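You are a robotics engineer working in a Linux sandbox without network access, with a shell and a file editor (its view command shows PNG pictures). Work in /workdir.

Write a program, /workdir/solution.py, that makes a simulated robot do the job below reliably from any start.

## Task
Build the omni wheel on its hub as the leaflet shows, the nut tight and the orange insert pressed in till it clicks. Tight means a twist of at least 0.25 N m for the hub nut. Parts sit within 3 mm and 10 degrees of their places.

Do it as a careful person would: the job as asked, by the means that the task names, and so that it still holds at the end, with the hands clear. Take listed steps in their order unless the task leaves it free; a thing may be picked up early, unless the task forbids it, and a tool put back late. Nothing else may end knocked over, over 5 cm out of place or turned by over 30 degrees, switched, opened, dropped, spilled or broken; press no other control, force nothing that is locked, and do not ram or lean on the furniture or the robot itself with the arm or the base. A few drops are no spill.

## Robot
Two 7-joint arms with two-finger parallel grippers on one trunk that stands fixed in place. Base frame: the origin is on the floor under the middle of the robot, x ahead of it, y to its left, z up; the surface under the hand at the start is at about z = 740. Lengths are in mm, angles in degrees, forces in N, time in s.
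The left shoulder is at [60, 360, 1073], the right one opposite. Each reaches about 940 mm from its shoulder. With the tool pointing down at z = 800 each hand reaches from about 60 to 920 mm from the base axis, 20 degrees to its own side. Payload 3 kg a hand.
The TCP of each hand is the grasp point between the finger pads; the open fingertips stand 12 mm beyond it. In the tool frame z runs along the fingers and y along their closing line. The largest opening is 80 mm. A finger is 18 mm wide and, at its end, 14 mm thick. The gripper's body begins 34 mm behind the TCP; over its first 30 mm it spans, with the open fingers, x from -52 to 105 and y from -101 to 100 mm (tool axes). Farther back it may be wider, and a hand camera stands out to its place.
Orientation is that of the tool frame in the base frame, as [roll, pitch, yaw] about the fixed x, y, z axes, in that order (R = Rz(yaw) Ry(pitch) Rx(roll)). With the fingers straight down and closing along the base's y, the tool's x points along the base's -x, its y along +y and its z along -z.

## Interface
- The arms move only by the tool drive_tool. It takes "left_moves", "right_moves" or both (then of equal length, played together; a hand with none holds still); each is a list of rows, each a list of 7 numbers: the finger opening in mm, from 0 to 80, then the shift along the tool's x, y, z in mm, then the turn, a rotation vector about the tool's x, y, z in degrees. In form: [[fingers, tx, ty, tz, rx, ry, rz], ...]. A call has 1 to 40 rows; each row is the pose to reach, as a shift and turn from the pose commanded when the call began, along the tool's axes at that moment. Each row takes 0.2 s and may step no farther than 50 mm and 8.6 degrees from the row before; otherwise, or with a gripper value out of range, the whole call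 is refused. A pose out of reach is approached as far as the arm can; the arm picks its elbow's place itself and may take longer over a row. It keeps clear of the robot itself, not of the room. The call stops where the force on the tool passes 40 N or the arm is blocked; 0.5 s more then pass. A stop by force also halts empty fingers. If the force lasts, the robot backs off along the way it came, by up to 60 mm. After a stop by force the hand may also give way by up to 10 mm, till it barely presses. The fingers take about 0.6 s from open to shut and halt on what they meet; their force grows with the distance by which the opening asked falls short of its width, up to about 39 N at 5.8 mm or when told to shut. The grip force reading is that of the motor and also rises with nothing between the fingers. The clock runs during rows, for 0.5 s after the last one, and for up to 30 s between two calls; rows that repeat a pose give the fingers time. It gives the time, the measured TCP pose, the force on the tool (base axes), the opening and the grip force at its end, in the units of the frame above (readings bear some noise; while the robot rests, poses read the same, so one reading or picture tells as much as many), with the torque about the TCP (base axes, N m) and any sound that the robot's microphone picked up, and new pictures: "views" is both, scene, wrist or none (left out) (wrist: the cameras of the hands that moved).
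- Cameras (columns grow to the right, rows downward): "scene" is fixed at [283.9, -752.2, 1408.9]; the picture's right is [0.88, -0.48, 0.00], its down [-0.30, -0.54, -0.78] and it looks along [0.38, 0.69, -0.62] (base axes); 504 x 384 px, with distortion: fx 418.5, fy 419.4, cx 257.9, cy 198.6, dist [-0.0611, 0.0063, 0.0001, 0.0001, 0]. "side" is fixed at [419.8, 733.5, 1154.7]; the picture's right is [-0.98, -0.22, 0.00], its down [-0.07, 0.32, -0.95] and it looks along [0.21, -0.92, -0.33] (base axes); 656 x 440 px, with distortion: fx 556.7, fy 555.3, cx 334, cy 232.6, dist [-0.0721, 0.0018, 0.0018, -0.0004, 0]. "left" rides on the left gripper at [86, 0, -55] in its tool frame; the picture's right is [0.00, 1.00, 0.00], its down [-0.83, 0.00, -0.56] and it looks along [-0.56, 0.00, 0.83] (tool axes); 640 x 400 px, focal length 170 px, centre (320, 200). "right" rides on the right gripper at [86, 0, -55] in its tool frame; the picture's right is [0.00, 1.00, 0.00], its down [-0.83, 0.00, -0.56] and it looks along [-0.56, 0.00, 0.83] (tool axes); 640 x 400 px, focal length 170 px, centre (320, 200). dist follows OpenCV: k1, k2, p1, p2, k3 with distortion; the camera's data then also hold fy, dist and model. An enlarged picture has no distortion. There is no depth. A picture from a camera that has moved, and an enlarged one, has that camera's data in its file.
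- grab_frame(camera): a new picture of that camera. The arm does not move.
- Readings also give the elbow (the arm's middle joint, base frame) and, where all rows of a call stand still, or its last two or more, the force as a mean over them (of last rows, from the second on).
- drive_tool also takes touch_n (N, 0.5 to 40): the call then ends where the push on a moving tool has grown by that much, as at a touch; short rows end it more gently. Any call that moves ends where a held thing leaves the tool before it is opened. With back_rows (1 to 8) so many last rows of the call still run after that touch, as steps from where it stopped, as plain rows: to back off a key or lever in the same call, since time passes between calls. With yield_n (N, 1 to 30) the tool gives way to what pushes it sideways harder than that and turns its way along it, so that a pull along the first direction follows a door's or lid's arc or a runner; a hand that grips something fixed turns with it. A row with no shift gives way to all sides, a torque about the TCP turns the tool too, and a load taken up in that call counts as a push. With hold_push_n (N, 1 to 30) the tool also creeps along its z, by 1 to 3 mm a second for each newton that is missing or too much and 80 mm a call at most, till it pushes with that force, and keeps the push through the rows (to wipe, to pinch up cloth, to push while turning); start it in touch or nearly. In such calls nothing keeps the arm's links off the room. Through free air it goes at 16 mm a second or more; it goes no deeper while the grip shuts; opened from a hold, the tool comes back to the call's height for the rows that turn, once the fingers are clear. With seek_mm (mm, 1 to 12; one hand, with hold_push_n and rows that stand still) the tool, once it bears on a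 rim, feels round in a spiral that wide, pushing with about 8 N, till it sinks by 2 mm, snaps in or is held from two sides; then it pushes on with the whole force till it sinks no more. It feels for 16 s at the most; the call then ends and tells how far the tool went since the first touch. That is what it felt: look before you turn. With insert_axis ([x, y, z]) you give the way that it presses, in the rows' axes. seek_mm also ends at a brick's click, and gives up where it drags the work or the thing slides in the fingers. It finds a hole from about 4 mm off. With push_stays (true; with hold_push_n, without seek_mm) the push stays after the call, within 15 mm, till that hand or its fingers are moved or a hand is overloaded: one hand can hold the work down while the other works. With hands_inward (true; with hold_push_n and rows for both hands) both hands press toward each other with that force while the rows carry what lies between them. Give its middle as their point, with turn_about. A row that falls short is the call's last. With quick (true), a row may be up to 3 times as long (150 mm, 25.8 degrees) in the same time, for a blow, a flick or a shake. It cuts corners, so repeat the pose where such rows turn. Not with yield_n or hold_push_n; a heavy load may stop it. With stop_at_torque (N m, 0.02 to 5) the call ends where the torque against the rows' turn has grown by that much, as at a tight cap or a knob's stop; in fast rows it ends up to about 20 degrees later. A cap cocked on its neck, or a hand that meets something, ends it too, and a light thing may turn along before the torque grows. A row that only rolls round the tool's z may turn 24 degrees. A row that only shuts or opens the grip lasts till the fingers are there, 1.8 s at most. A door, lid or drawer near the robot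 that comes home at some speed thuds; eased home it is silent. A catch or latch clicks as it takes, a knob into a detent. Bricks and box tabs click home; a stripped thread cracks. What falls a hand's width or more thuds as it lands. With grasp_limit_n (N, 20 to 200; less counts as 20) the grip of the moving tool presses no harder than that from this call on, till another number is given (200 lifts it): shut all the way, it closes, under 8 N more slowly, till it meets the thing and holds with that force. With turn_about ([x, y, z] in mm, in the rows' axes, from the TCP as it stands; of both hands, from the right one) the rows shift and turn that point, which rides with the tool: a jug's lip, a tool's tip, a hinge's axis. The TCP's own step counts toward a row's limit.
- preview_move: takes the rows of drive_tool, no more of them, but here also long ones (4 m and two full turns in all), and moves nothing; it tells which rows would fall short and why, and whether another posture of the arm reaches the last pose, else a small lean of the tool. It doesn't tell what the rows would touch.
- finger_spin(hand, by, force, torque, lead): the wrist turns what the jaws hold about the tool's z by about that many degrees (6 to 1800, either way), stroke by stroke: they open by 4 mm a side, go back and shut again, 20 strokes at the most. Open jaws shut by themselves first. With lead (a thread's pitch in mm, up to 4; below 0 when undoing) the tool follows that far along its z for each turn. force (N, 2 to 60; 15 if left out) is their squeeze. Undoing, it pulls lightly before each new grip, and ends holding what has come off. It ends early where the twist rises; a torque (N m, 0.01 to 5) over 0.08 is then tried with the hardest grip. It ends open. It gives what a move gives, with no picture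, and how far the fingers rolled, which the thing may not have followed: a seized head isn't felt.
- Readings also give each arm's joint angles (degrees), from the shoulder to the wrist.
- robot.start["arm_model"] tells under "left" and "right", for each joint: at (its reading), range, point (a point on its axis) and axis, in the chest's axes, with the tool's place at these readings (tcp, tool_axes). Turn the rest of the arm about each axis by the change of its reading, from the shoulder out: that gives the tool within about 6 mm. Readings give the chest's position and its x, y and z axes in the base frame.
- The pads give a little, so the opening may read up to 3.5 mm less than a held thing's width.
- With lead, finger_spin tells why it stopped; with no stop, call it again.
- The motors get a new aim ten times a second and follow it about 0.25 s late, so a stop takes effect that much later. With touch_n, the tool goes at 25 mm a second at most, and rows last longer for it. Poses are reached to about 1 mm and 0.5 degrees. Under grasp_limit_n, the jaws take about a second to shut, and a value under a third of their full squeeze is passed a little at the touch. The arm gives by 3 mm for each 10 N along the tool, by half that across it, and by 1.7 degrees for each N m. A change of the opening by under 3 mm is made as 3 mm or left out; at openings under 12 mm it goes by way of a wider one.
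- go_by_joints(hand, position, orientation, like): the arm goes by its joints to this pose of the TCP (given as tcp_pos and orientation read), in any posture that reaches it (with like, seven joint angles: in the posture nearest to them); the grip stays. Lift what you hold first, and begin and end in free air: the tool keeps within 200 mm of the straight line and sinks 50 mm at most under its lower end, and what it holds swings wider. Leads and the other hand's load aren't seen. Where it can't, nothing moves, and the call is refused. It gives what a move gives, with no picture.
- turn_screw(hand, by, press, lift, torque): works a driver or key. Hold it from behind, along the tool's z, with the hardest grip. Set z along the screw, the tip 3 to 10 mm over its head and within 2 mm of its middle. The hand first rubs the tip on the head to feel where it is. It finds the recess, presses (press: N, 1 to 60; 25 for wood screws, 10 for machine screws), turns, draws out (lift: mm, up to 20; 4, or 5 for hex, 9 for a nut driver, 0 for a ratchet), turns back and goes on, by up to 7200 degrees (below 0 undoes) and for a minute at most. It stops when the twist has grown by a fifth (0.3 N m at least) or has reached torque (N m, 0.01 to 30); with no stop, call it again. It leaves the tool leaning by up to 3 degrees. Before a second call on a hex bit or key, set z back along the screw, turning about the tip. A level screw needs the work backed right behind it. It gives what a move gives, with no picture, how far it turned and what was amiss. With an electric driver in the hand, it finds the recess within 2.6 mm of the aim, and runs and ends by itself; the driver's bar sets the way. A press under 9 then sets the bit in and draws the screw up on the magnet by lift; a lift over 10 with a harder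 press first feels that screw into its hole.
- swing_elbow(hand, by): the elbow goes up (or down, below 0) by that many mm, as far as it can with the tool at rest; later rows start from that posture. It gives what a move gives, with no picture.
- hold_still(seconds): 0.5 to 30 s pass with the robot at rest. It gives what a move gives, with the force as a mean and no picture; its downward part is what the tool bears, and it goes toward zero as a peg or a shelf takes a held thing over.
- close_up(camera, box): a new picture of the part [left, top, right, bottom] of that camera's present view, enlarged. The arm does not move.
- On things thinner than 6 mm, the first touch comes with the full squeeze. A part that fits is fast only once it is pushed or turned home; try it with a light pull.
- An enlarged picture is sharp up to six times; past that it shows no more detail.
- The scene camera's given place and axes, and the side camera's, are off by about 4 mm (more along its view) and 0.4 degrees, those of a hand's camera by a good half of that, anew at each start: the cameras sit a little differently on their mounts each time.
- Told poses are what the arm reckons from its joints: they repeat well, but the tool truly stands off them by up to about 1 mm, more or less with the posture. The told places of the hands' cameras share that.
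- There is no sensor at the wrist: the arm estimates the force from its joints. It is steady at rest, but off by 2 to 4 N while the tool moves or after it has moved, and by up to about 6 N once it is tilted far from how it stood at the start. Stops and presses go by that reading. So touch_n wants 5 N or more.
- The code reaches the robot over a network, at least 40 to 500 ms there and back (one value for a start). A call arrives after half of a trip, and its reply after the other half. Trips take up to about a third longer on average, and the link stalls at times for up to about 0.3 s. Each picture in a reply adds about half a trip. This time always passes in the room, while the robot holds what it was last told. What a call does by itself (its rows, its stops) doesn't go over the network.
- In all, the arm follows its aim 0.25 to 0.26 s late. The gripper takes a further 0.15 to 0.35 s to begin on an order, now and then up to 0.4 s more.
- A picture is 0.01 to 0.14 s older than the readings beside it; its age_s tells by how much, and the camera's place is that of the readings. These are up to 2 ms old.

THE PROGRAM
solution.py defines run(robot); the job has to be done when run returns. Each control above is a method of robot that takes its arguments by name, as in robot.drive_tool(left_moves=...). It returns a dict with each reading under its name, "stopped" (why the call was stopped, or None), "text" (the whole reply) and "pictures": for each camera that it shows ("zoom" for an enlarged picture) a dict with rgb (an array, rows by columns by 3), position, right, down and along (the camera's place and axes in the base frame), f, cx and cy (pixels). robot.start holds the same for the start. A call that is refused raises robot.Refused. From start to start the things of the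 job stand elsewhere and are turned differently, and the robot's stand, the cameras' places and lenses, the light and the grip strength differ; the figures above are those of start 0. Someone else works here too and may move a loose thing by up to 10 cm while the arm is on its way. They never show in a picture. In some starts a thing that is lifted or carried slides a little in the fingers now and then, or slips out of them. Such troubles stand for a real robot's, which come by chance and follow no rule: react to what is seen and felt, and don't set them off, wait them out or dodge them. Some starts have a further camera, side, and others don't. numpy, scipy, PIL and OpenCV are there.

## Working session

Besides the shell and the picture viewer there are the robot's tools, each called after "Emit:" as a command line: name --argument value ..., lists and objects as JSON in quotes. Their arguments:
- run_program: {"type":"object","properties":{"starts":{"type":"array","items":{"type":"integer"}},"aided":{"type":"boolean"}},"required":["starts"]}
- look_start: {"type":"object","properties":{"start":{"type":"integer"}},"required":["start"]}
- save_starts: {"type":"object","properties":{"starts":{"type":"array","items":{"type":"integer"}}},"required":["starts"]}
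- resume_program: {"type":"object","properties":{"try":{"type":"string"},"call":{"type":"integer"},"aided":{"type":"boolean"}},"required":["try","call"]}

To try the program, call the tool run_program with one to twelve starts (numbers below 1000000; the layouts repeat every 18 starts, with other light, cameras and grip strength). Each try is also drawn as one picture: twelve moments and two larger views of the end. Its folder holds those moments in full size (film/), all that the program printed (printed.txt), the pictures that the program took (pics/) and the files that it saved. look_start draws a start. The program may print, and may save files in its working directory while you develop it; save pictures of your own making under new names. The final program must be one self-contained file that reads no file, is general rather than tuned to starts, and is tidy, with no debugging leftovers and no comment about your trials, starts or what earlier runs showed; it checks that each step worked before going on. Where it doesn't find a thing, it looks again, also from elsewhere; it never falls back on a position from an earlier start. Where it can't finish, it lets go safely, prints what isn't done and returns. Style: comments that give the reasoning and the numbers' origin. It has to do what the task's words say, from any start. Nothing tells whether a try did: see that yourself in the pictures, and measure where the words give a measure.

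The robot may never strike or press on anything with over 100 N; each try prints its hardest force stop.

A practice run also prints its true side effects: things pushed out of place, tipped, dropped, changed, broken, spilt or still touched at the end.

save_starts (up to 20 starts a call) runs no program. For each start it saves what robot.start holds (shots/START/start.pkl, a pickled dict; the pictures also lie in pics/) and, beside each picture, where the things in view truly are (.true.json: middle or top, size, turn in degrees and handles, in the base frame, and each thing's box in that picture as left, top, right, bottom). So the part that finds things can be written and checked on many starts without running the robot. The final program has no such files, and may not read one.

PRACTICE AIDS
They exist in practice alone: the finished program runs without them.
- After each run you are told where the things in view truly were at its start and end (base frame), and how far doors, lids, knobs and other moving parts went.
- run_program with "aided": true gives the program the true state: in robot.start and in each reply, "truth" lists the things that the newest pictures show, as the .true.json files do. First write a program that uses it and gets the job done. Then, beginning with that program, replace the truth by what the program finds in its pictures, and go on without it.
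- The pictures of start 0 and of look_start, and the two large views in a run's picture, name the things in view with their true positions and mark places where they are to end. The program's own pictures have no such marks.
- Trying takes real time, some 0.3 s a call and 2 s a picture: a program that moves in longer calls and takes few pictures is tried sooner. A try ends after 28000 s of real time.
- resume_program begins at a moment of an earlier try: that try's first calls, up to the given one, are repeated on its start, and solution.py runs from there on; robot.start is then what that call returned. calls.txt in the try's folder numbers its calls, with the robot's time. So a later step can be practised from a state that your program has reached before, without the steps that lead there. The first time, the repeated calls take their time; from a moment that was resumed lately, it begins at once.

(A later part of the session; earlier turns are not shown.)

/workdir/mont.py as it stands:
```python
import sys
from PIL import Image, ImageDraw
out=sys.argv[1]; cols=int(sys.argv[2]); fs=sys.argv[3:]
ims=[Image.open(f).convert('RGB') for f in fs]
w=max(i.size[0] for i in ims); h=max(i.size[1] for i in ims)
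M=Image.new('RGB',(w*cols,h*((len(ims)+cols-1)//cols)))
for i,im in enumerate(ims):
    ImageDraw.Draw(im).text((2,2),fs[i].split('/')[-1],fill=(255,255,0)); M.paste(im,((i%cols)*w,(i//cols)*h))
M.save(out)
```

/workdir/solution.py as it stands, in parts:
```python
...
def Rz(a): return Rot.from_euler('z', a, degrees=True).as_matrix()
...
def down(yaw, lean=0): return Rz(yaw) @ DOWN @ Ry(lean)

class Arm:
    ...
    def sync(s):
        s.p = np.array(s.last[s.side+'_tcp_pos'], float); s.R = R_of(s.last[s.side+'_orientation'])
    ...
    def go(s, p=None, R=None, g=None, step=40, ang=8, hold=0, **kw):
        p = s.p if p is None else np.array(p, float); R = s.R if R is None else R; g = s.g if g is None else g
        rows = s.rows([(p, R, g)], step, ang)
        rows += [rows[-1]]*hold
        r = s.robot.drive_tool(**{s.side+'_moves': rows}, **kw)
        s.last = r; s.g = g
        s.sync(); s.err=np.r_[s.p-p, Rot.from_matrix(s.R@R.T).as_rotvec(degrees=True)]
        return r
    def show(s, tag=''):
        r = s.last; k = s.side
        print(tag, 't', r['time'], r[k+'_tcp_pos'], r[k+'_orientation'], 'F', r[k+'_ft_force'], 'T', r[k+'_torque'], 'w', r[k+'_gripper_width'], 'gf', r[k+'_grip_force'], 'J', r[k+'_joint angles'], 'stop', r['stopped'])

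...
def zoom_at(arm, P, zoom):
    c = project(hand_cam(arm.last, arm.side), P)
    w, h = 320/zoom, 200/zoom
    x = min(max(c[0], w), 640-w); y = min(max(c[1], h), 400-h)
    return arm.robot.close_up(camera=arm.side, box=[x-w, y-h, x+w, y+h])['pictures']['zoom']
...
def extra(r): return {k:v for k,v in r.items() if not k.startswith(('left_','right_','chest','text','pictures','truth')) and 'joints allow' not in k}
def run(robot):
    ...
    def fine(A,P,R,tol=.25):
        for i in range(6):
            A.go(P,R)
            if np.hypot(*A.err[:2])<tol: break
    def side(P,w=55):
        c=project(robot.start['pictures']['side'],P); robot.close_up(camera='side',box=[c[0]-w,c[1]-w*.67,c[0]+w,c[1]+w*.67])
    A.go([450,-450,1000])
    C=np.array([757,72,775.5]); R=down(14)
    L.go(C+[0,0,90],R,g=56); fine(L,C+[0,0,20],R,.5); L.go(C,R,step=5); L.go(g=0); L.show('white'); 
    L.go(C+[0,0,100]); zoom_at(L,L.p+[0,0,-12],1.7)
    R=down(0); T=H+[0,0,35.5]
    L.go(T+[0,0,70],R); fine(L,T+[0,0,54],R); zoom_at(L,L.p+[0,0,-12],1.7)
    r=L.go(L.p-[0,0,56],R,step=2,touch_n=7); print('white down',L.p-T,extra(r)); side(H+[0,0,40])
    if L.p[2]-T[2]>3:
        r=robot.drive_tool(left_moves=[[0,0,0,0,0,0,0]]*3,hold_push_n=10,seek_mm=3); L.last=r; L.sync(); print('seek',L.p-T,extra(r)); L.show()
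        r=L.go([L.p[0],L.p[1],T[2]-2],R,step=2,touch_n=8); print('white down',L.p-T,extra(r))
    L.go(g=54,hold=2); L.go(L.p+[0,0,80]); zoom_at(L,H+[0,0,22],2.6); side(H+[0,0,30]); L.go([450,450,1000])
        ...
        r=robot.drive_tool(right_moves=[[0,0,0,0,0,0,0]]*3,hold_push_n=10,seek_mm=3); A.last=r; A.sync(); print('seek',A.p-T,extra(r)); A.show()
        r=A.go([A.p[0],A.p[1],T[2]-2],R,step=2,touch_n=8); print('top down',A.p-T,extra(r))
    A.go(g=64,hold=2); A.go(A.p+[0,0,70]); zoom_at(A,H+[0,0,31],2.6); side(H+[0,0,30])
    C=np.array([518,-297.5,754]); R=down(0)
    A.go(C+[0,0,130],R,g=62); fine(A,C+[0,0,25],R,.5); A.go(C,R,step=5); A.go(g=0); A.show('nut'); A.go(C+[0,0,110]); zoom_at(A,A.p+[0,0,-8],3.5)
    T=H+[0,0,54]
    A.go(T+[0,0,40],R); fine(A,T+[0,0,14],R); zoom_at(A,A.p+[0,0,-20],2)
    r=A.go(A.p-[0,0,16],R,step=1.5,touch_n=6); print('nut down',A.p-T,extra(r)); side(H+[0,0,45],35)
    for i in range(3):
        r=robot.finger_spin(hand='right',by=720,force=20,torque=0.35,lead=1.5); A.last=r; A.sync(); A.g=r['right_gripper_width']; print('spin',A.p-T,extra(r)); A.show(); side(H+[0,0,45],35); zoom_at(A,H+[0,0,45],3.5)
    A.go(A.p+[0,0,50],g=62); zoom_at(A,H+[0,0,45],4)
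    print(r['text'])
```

View /workdir/w/a.png

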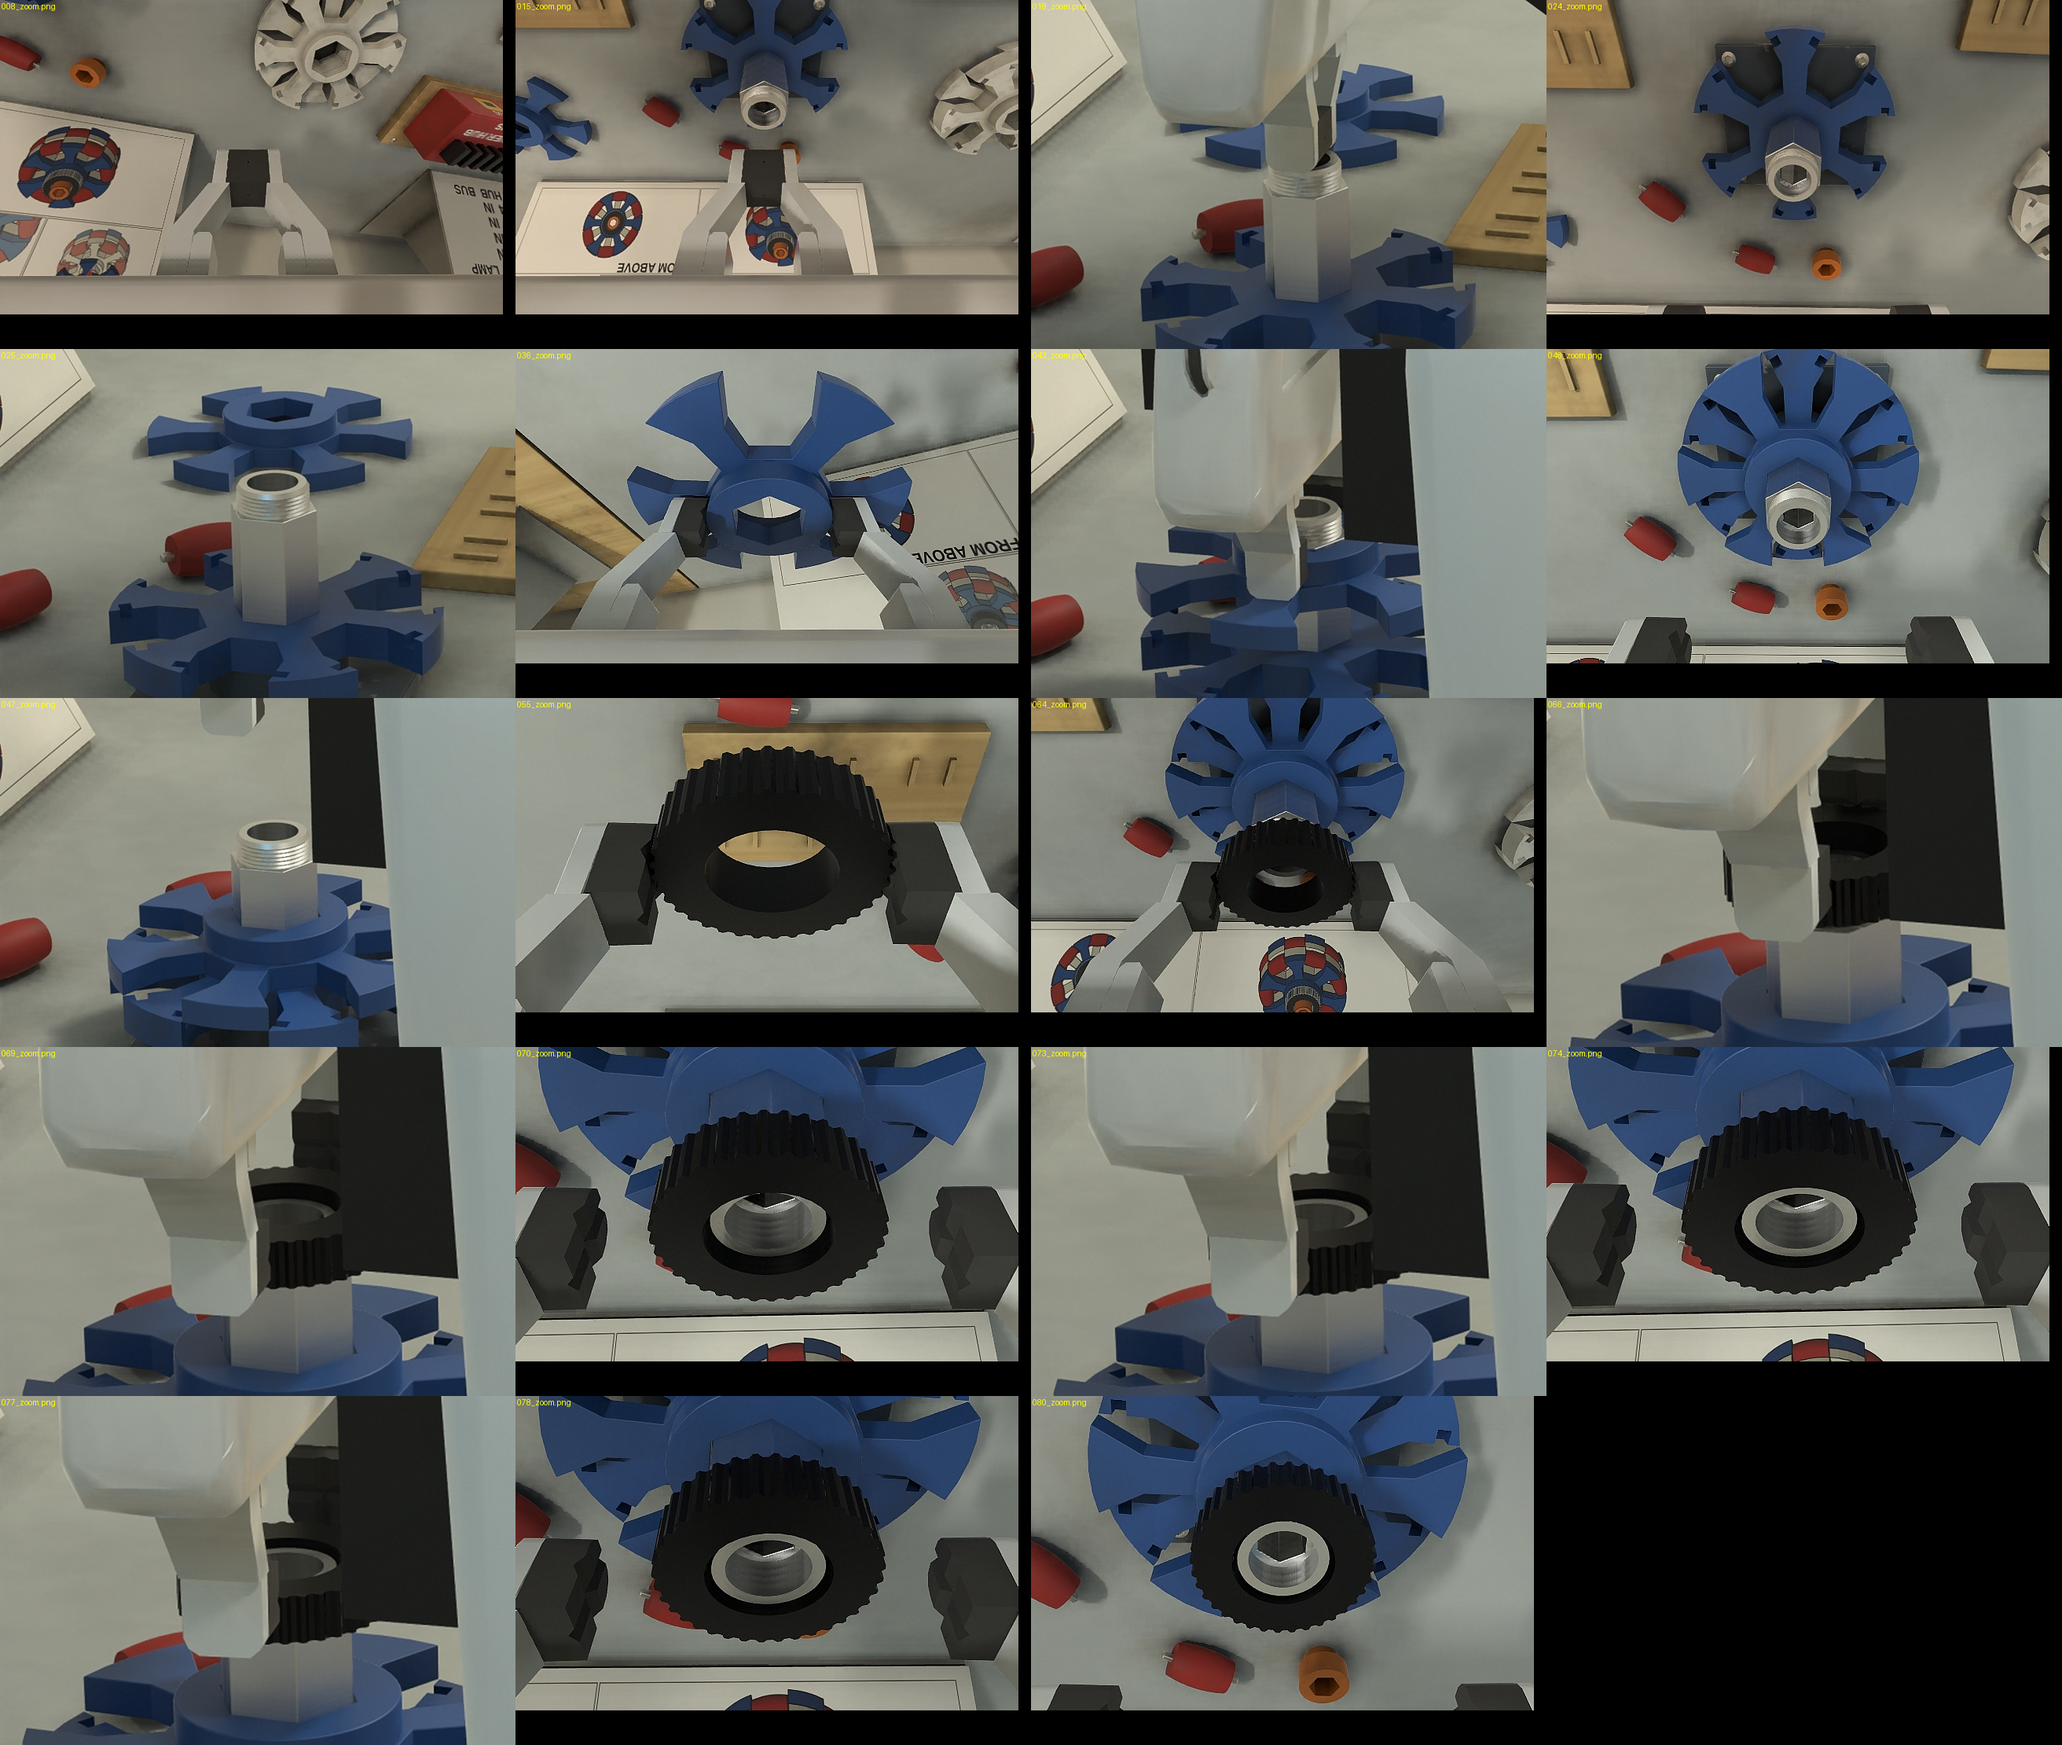

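```bash
cd /workdir && python3 - <<'EOF'
s=open('solution.py').read()
s=s.replace("""    L.go(C+[0,0,90],R,g=56); fine""","""    L.go(C+[0,0,90],R,g=56); r=robot.grab_frame(camera='left'); t=[t for t in r['truth'] if 'white' in t['name']][0]; print(t, r['time']); C[:2]=t['centre'][:2]; R=down(t['yaw']-90); L.go(C+[0,0,90],R)
    fine""")
s=s[:s.index("    for i in range(3):\n        r=robot.finger_spin")]+"""    for i in range(5):
        r=robot.finger_spin(hand='right',by=720,force=20,torque=0.35,lead=1.5); A.last=r; A.sync(); A.g=r['right_gripper_width']; print('spin',A.p-T,extra(r)); A.show(); side(H+[0,0,45],35)
        print([t for t in robot.grab_frame(camera='side')['truth'] if 'nut' in t['name']])
        if r['fingers rolled']<700: break
    print(r['text'][-400:])
    A.go(A.p+[0,0,50],down(0),g=40); zoom_at(A,H+[0,0,45],4)
    C=np.array([813.5,-63.2,763.5]); R=down(0,-8)
    A.go(C+[0,0,110],R); fine(A,C+[0,0,25],R,.5); A.go(C,R,step=5); A.go(g=0); A.show('ins'); A.go(C+[-20,0,110]); zoom_at(A,A.p+[0,0,-8],5)
    R=Rz(30)@R; T=H+[0,0,64.5]
    A.go(T+[0,0,40],R); fine(A,T+[0,0,14],R); zoom_at(A,A.p+[0,0,-20],3)
    r=A.go(A.p-[0,0,16],R,step=1.5,touch_n=6); print('ins down',A.p-T,extra(r)); side(H+[0,0,45],35)
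    for f in (10,15,20,25):
        r=A.go(A.p-[0,0,14],R,step=1,touch_n=f); print('ins press',f,A.p-T,r['right_ft_force'],extra(r)); side(H+[0,0,45],35)
        if 'click' in r['text']: break
    A.go(g=40,hold=2); A.go(A.p+[0,0,50]); zoom_at(A,H+[0,0,45],4); side(H+[0,0,35])
"""
open('solution.py','w').write(s)
EOF
```

```text
(no output)
```

Emit:
run_program --starts '[0]' --aided true

```text
start 0: the program crashed; ended at 6 s after 3 calls; force stops 0; side effects: none; picture: runs/009_start0/film.png
truly, at the start (base frame, mm): white middle plate middle [757.0, 72.0, 755.0], turned 104.0 degrees; blue top plate middle [766.0, -336.0, 749.0], turned -170.0 degrees; red roller middle [810.0, -124.0, 750.0], turned 154.0 degrees; red roller middle [638.0, 201.0, 750.0], turned -120.0 degrees; red roller middle [486.0, -174.0, 750.0], turned 107.0 degrees; red roller middle [595.0, -51.0, 750.0], turned -11.0 degrees; red roller middle [553.0, -44.0, 750.0], turned -81.0 degrees; red roller middle [540.0, -134.0, 750.0], turned -12.0 degrees; red roller middle [380.0, -25.0, 750.0], turned 75.0 degrees; red roller middle [752.0, -190.0, 750.0], turned 132.0 degrees; red roller middle [453.0, -9.0, 750.0], turned 72.0 degrees; red roller middle [551.0, -303.0, 750.0], turned -10.0 degrees; red roller middle [588.0, -130.0, 750.0], turned -15.0 degrees; red roller middle [446.0, -345.0, 750.0], turned -56.0 degrees; hub nut middle [518.0, -298.0, 745.0], turned -81.0 degrees; orange hub insert middle [813.0, -63.0, 749.0], turned -60.0 degrees
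truly, at the end (base frame, mm): white middle plate middle [757.0, 72.0, 755.0], turned 104.0 degrees; blue top plate middle [766.0, -336.0, 749.0], turned -170.0 degrees; red roller middle [810.0, -124.0, 750.0], turned 154.0 degrees; red roller middle [638.0, 201.0, 750.0], turned -120.0 degrees; red roller middle [486.0, -174.0, 750.0], turned 107.0 degrees; red roller middle [595.0, -51.0, 750.0], turned -11.0 degrees; red roller middle [553.0, -44.0, 750.0], turned -81.0 degrees; red roller middle [540.0, -134.0, 750.0], turned -12.0 degrees; red roller middle [380.0, -25.0, 750.0], turned 75.0 degrees; red roller middle [752.0, -190.0, 750.0], turned 132.0 degrees; red roller middle [453.0, -9.0, 750.0], turned 72.0 degrees; red roller middle [551.0, -303.0, 750.0], turned -10.0 degrees; red roller middle [588.0, -130.0, 750.0], turned -15.0 degrees; red roller middle [446.0, -345.0, 750.0], turned -56.0 degrees; hub nut middle [518.0, -298.0, 745.0], turned -81.0 degrees; orange hub insert middle [813.0, -63.0, 749.0], turned -60.0 degrees
Traceback (most recent call last):
  File "solution.py", line 73, in run
    L.go(C+[0,0,90],R,g=56); r=robot.grab_frame(camera='left'); t=[t for t in r['truth'] if 'white' in t['name']][0]; print(t, r['time']); C[:2]=t['centre'][:2]; R=down(t['yaw']-90); L.go(C+[0,0,90],R)
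                                                                                                                               ~^^^^^^^^
KeyError: 'time'
```

```bash
cd /workdir; d=$(ls -d runs/* | tail -1); cat $d/printed.txt | sed "s/the force on the tool changed by as much as was asked; the commanded pose now lies on the row's line, as far along as the tool got/TOUCH/g" | cut -c1-500 | head -12; python3 mont.py w/a.png 4 $(ls $d/pics/*zoom.png)
```

```text
Traceback (most recent call last):
  File "solution.py", line 73, in run
    L.go(C+[0,0,90],R,g=56); r=robot.grab_frame(camera='left'); t=[t for t in r['truth'] if 'white' in t['name']][0]; print(t, r['time']); C[:2]=t['centre'][:2]; R=down(t['yaw']-90); L.go(C+[0,0,90],R)
                                                                                                                               ~^^^^^^^^
KeyError: 'time'ls: cannot access 'runs/009_start0/pics/*zoom.png': No such file or directory
Traceback (most recent call last):
  File "/workdir/mont.py", line 5, in <module>
    w=max(i.size[0] for i in ims); h=max(i.size[1] for i in ims)
ValueError: max() iterable argument is empty
```

View /workdir/w/a.png

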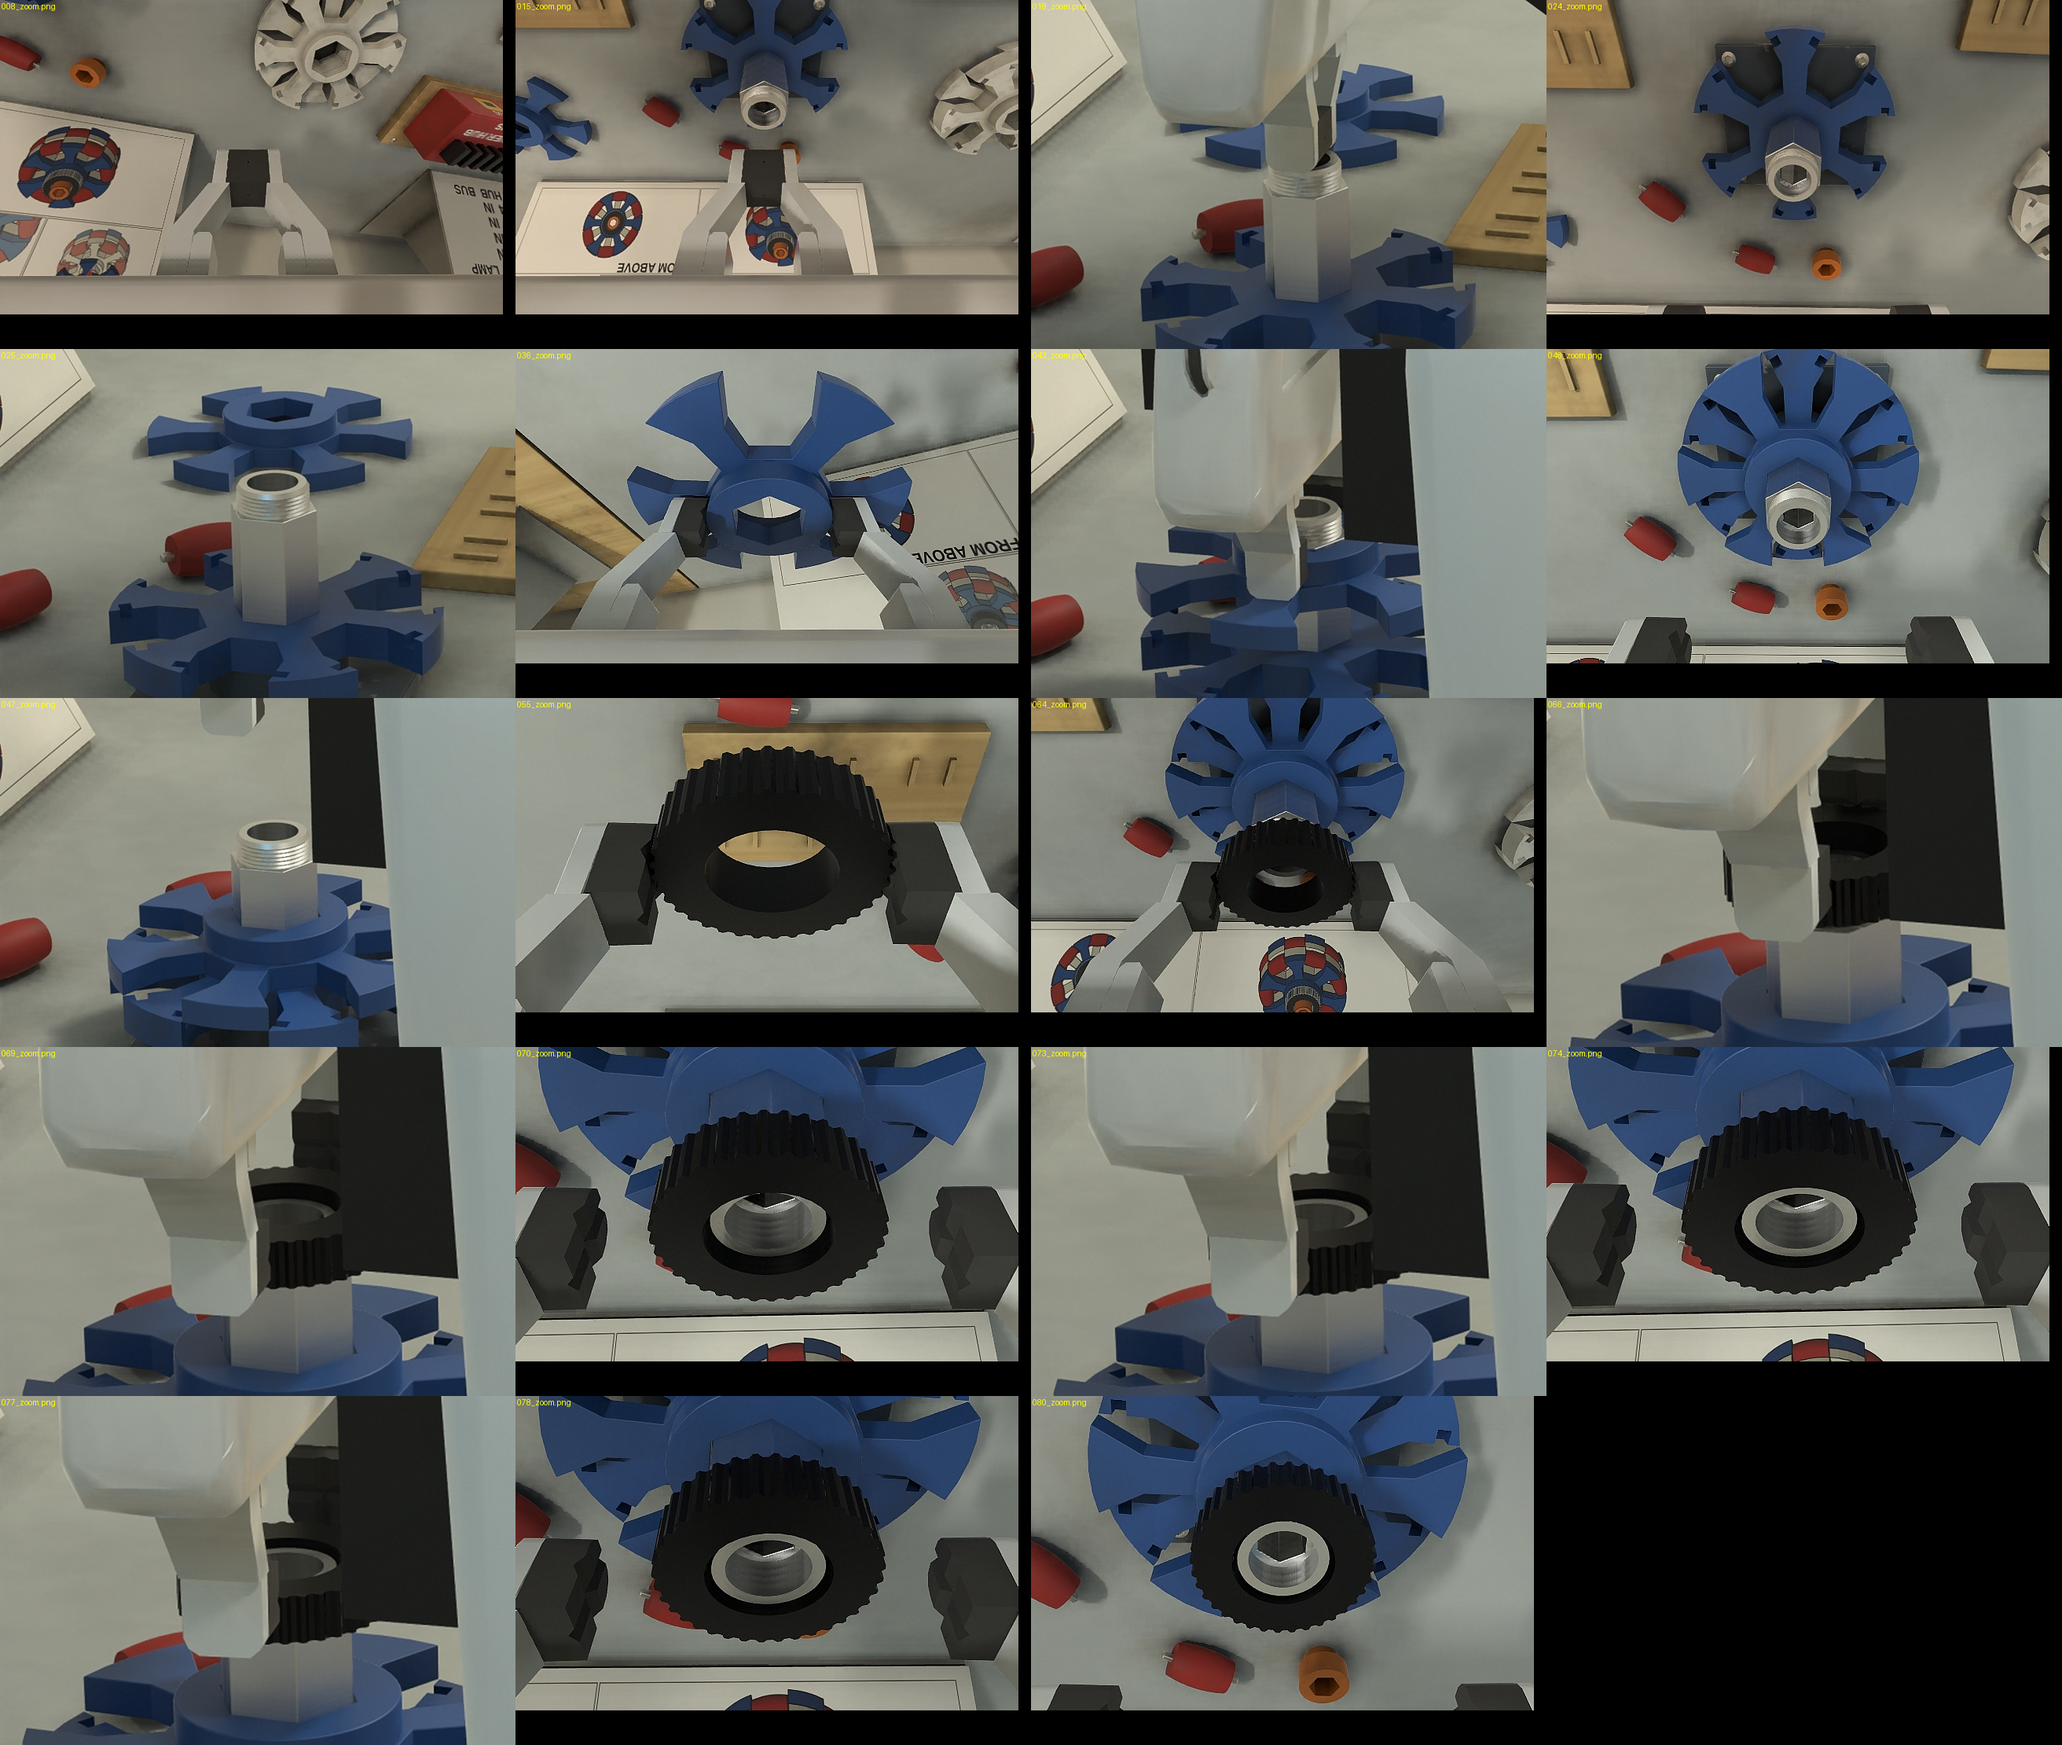

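```bash
cd /workdir && ls && cat base.py && cat solution.py | tail -120
```

```text
base.py
meas.py
mont.py
pics
runs
shots
solution.py
src
start0
tools.py
w
import math, pickle, json
import numpy as np
import cv2
from scipy.spatial.transform import Rotation as Rot

def R_of(rpy): return Rot.from_euler('xyz', rpy, degrees=True).as_matrix()
def Rz(a): return Rot.from_euler('z', a, degrees=True).as_matrix()
def Ry(a): return Rot.from_euler('y', a, degrees=True).as_matrix()
def Rx(a): return Rot.from_euler('x', a, degrees=True).as_matrix()
DOWN = np.diag([-1.0, 1.0, -1.0])
def down(yaw, lean=0): return Rz(yaw) @ DOWN @ Ry(lean)

class Arm:
    def __init__(s, robot, side):
        s.robot, s.side = robot, side
        s.last = robot.start
        s.p = np.array(robot.start[side+'_tcp_pos'], float)
        s.R = R_of(robot.start[side+'_orientation'])
        s.g = robot.start[side+'_gripper_width']
    def sync(s):
        s.p = np.array(s.last[s.side+'_tcp_pos'], float); s.R = R_of(s.last[s.side+'_orientation'])
    def rows(s, way, step=40, ang=8):
        rows = []; p0, R0 = s.p, s.R
        for p, R, g in way:
            p = np.array(p, float)
            rv = Rot.from_matrix(R0.T @ R).as_rotvec()
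            n = max(1, math.ceil(np.linalg.norm(p-p0)/step), math.ceil(np.degrees(np.linalg.norm(rv))/ang))
            for i in range(1, n+1):
                pi = p0+(p-p0)*i/n; Ri = R0 @ Rot.from_rotvec(rv*i/n).as_matrix()
                rows.append([float(g)]+list(map(float, s.R.T@(pi-s.p)))+list(map(float, Rot.from_matrix(s.R.T@Ri).as_rotvec(degrees=True))))
            p0, R0 = p, R
        return rows
    def go(s, p=None, R=None, g=None, step=40, ang=8, hold=0, **kw):
        p = s.p if p is None else np.array(p, float); R = s.R if R is None else R; g = s.g if g is None else g
        rows = s.rows([(p, R, g)], step, ang)
        rows += [rows[-1]]*hold
        r = s.robot.drive_tool(**{s.side+'_moves': rows}, **kw)
        s.last = r; s.g = g
        s.sync(); s.err=np.r_[s.p-p, Rot.from_matrix(s.R@R.T).as_rotvec(degrees=True)]
        return r
    def show(s, tag=''):
        r = s.last; k = s.side
        print(tag, 't', r['time'], r[k+'_tcp_pos'], r[k+'_orientation'], 'F', r[k+'_ft_force'], 'T', r[k+'_torque'], 'w', r[k+'_gripper_width'], 'gf', r[k+'_grip_force'], 'J', r[k+'_joint angles'], 'stop', r['stopped'])

def project(pic, P):
    P = np.asarray(P, float) - pic['position']
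    z = P @ pic['along']
    return np.stack([pic['cx']+pic['f']*(P@pic['right'])/z, pic['cy']+pic['f']*(P@pic['down'])/z], -1)

CAM = np.array([86.0, 0, -55])
def hand_cam(r, side):
    p = np.array(r[side+'_tcp_pos']); R = R_of(r[side+'_orientation'])
    a = math.radians(34.3)
    return dict(position=p+R@CAM, right=R@[0,1,0], down=R@[-math.cos(a),0,-math.sin(a)], along=R@[-math.sin(a),0,math.cos(a)], f=170.2, cx=320., cy=200.)
def zoom_at(arm, P, zoom):
    c = project(hand_cam(arm.last, arm.side), P)
    w, h = 320/zoom, 200/zoom
    x = min(max(c[0], w), 640-w); y = min(max(c[1], h), 400-h)
    return arm.robot.close_up(camera=arm.side, box=[x-w, y-h, x+w, y+h])['pictures']['zoom']
import math, pickle, json
import numpy as np
import cv2
from scipy.spatial.transform import Rotation as Rot

def R_of(rpy): return Rot.from_euler('xyz', rpy, degrees=True).as_matrix()
def Rz(a): return Rot.from_euler('z', a, degrees=True).as_matrix()
def Ry(a): return Rot.from_euler('y', a, degrees=True).as_matrix()
def Rx(a): return Rot.from_euler('x', a, degrees=True).as_matrix()
DOWN = np.diag([-1.0, 1.0, -1.0])
def down(yaw, lean=0): return Rz(yaw) @ DOWN @ Ry(lean)

class Arm:
    def __init__(s, robot, side):
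        s.robot, s.side = robot, side
        s.last = robot.start
        s.p = np.array(robot.start[side+'_tcp_pos'], float)
        s.R = R_of(robot.start[side+'_orientation'])
        s.g = robot.start[side+'_gripper_width']
    def sync(s):
        s.p = np.array(s.last[s.side+'_tcp_pos'], float); s.R = R_of(s.last[s.side+'_orientation'])
    def rows(s, way, step=40, ang=8):
        rows = []; p0, R0 = s.p, s.R
        for p, R, g in way:
            p = np.array(p, float)
            rv = Rot.from_matrix(R0.T @ R).as_rotvec()
            n = max(1, math.ceil(np.linalg.norm(p-p0)/step), math.ceil(np.degrees(np.linalg.norm(rv))/ang))
            for i in range(1, n+1):
                pi = p0+(p-p0)*i/n; Ri = R0 @ Rot.from_rotvec(rv*i/n).as_matrix()
                rows.append([float(g)]+list(map(float, s.R.T@(pi-s.p)))+list(map(float, Rot.from_matrix(s.R.T@Ri).as_rotvec(degrees=True))))
            p0, R0 = p, R
        return rows
    def go(s, p=None, R=None, g=None, step=40, ang=8, hold=0, **kw):
        p = s.p if p is None else np.array(p, float); R = s.R if R is None else R; g = s.g if g is None else g
        rows = s.rows([(p, R, g)], step, ang)
        rows += [rows[-1]]*hold
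        r = s.robot.drive_tool(**{s.side+'_moves': rows}, **kw)
        s.last = r; s.g = g
        s.sync(); s.err=np.r_[s.p-p, Rot.from_matrix(s.R@R.T).as_rotvec(degrees=True)]
        return r
    def show(s, tag=''):
        r = s.last; k = s.side
        print(tag, 't', r['time'], r[k+'_tcp_pos'], r[k+'_orientation'], 'F', r[k+'_ft_force'], 'T', r[k+'_torque'], 'w', r[k+'_gripper_width'], 'gf', r[k+'_grip_force'], 'J', r[k+'_joint angles'], 'stop', r['stopped'])

def project(pic, P):
    P = np.asarray(P, float) - pic['position']
    z = P @ pic['along']
    return np.stack([pic['cx']+pic['f']*(P@pic['right'])/z, pic['cy']+pic['f']*(P@pic['down'])/z], -1)

CAM = np.array([86.0, 0, -55])
def hand_cam(r, side):
    p = np.array(r[side+'_tcp_pos']); R = R_of(r[side+'_orientation'])
    a = math.radians(34.3)
    return dict(position=p+R@CAM, right=R@[0,1,0], down=R@[-math.cos(a),0,-math.sin(a)], along=R@[-math.sin(a),0,math.cos(a)], f=170.2, cx=320., cy=200.)
def zoom_at(arm, P, zoom):
    c = project(hand_cam(arm.last, arm.side), P)
    w, h = 320/zoom, 200/zoom
    x = min(max(c[0], w), 640-w); y = min(max(c[1], h), 400-h)
    return arm.robot.close_up(camera=arm.side, box=[x-w, y-h, x+w, y+h])['pictures']['zoom']
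np.set_printoptions(precision=2, suppress=True, linewidth=150)
def extra(r): return {k:v for k,v in r.items() if not k.startswith(('left_','right_','chest','text','pictures','truth')) and 'joints allow' not in k}
def run(robot):
    A = Arm(robot,'right'); L = Arm(robot,'left')
    H=np.array([690.4,-89.6,773.5])
    def fine(A,P,R,tol=.25):
        for i in range(6):
            A.go(P,R)
            if np.hypot(*A.err[:2])<tol: break
    def side(P,w=55):
        c=project(robot.start['pictures']['side'],P); robot.close_up(camera='side',box=[c[0]-w,c[1]-w*.67,c[0]+w,c[1]+w*.67])
    A.go([450,-450,1000])
    C=np.array([757,72,775.5]); R=down(14)
    L.go(C+[0,0,90],R,g=56); r=robot.grab_frame(camera='left'); t=[t for t in r['truth'] if 'white' in t['name']][0]; print(t, r['time']); C[:2]=t['centre'][:2]; R=down(t['yaw']-90); L.go(C+[0,0,90],R)
    fine(L,C+[0,0,20],R,.5); L.go(C,R,step=5); L.go(g=0); L.show('white'); 
    L.go(C+[0,0,100]); zoom_at(L,L.p+[0,0,-12],1.7)
    R=down(0); T=H+[0,0,35.5]
    L.go(T+[0,0,70],R); fine(L,T+[0,0,54],R); zoom_at(L,L.p+[0,0,-12],1.7)
    r=L.go(L.p-[0,0,56],R,step=2,touch_n=7); print('white down',L.p-T,extra(r)); side(H+[0,0,40])
    if L.p[2]-T[2]>3:
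        r=robot.drive_tool(left_moves=[[0,0,0,0,0,0,0]]*3,hold_push_n=10,seek_mm=3); L.last=r; L.sync(); print('seek',L.p-T,extra(r)); L.show()
        r=L.go([L.p[0],L.p[1],T[2]-2],R,step=2,touch_n=8); print('white down',L.p-T,extra(r))
    L.go(g=54,hold=2); L.go(L.p+[0,0,80]); zoom_at(L,H+[0,0,22],2.6); side(H+[0,0,30]); L.go([450,450,1000])
    C=np.array([766.3,-335.6,762.5]); R=down(-19.6)
    A.go(C+[0,0,100],R,g=66); fine(A,C+[0,0,20],R,.5); A.go(C,R,step=5); A.go(g=0); A.show('top')
    A.go(C+[0,0,110]); zoom_at(A,A.p+[0,0,-12],1.7)
    R=down(0); T=H+[0,0,44.5]
    A.go(T+[0,0,60],R); fine(A,T+[0,0,32],R)
    r=A.go(A.p-[0,0,34],R,step=2,touch_n=7); print('top down',A.p-T,extra(r)); side(H+[0,0,40])
    if A.p[2]-T[2]>3:
        r=robot.drive_tool(right_moves=[[0,0,0,0,0,0,0]]*3,hold_push_n=10,seek_mm=3); A.last=r; A.sync(); print('seek',A.p-T,extra(r)); A.show()
        r=A.go([A.p[0],A.p[1],T[2]-2],R,step=2,touch_n=8); print('top down',A.p-T,extra(r))
    A.go(g=64,hold=2); A.go(A.p+[0,0,70]); zoom_at(A,H+[0,0,31],2.6); side(H+[0,0,30])
    C=np.array([518,-297.5,754]); R=down(0)
    A.go(C+[0,0,130],R,g=62); fine(A,C+[0,0,25],R,.5); A.go(C,R,step=5); A.go(g=0); A.show('nut'); A.go(C+[0,0,110]); zoom_at(A,A.p+[0,0,-8],3.5)
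    T=H+[0,0,54]
    A.go(T+[0,0,40],R); fine(A,T+[0,0,14],R); zoom_at(A,A.p+[0,0,-20],2)
    r=A.go(A.p-[0,0,16],R,step=1.5,touch_n=6); print('nut down',A.p-T,extra(r)); side(H+[0,0,45],35)
    for i in range(5):
        r=robot.finger_spin(hand='right',by=720,force=20,torque=0.35,lead=1.5); A.last=r; A.sync(); A.g=r['right_gripper_width']; print('spin',A.p-T,extra(r)); A.show(); side(H+[0,0,45],35)
        print([t for t in robot.grab_frame(camera='side')['truth'] if 'nut' in t['name']])
        if r['fingers rolled']<700: break
    print(r['text'][-400:])
    A.go(A.p+[0,0,50],down(0),g=40); zoom_at(A,H+[0,0,45],4)
    C=np.array([813.5,-63.2,763.5]); R=down(0,-8)
    A.go(C+[0,0,110],R); fine(A,C+[0,0,25],R,.5); A.go(C,R,step=5); A.go(g=0); A.show('ins'); A.go(C+[-20,0,110]); zoom_at(A,A.p+[0,0,-8],5)
    R=Rz(30)@R; T=H+[0,0,64.5]
    A.go(T+[0,0,40],R); fine(A,T+[0,0,14],R); zoom_at(A,A.p+[0,0,-20],3)
    r=A.go(A.p-[0,0,16],R,step=1.5,touch_n=6); print('ins down',A.p-T,extra(r)); side(H+[0,0,45],35)
    for f in (10,15,20,25):
        r=A.go(A.p-[0,0,14],R,step=1,touch_n=f); print('ins press',f,A.p-T,r['right_ft_force'],extra(r)); side(H+[0,0,45],35)
        if 'click' in r['text']: break
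    A.go(g=40,hold=2); A.go(A.p+[0,0,50]); zoom_at(A,H+[0,0,45],4); side(H+[0,0,35])
```

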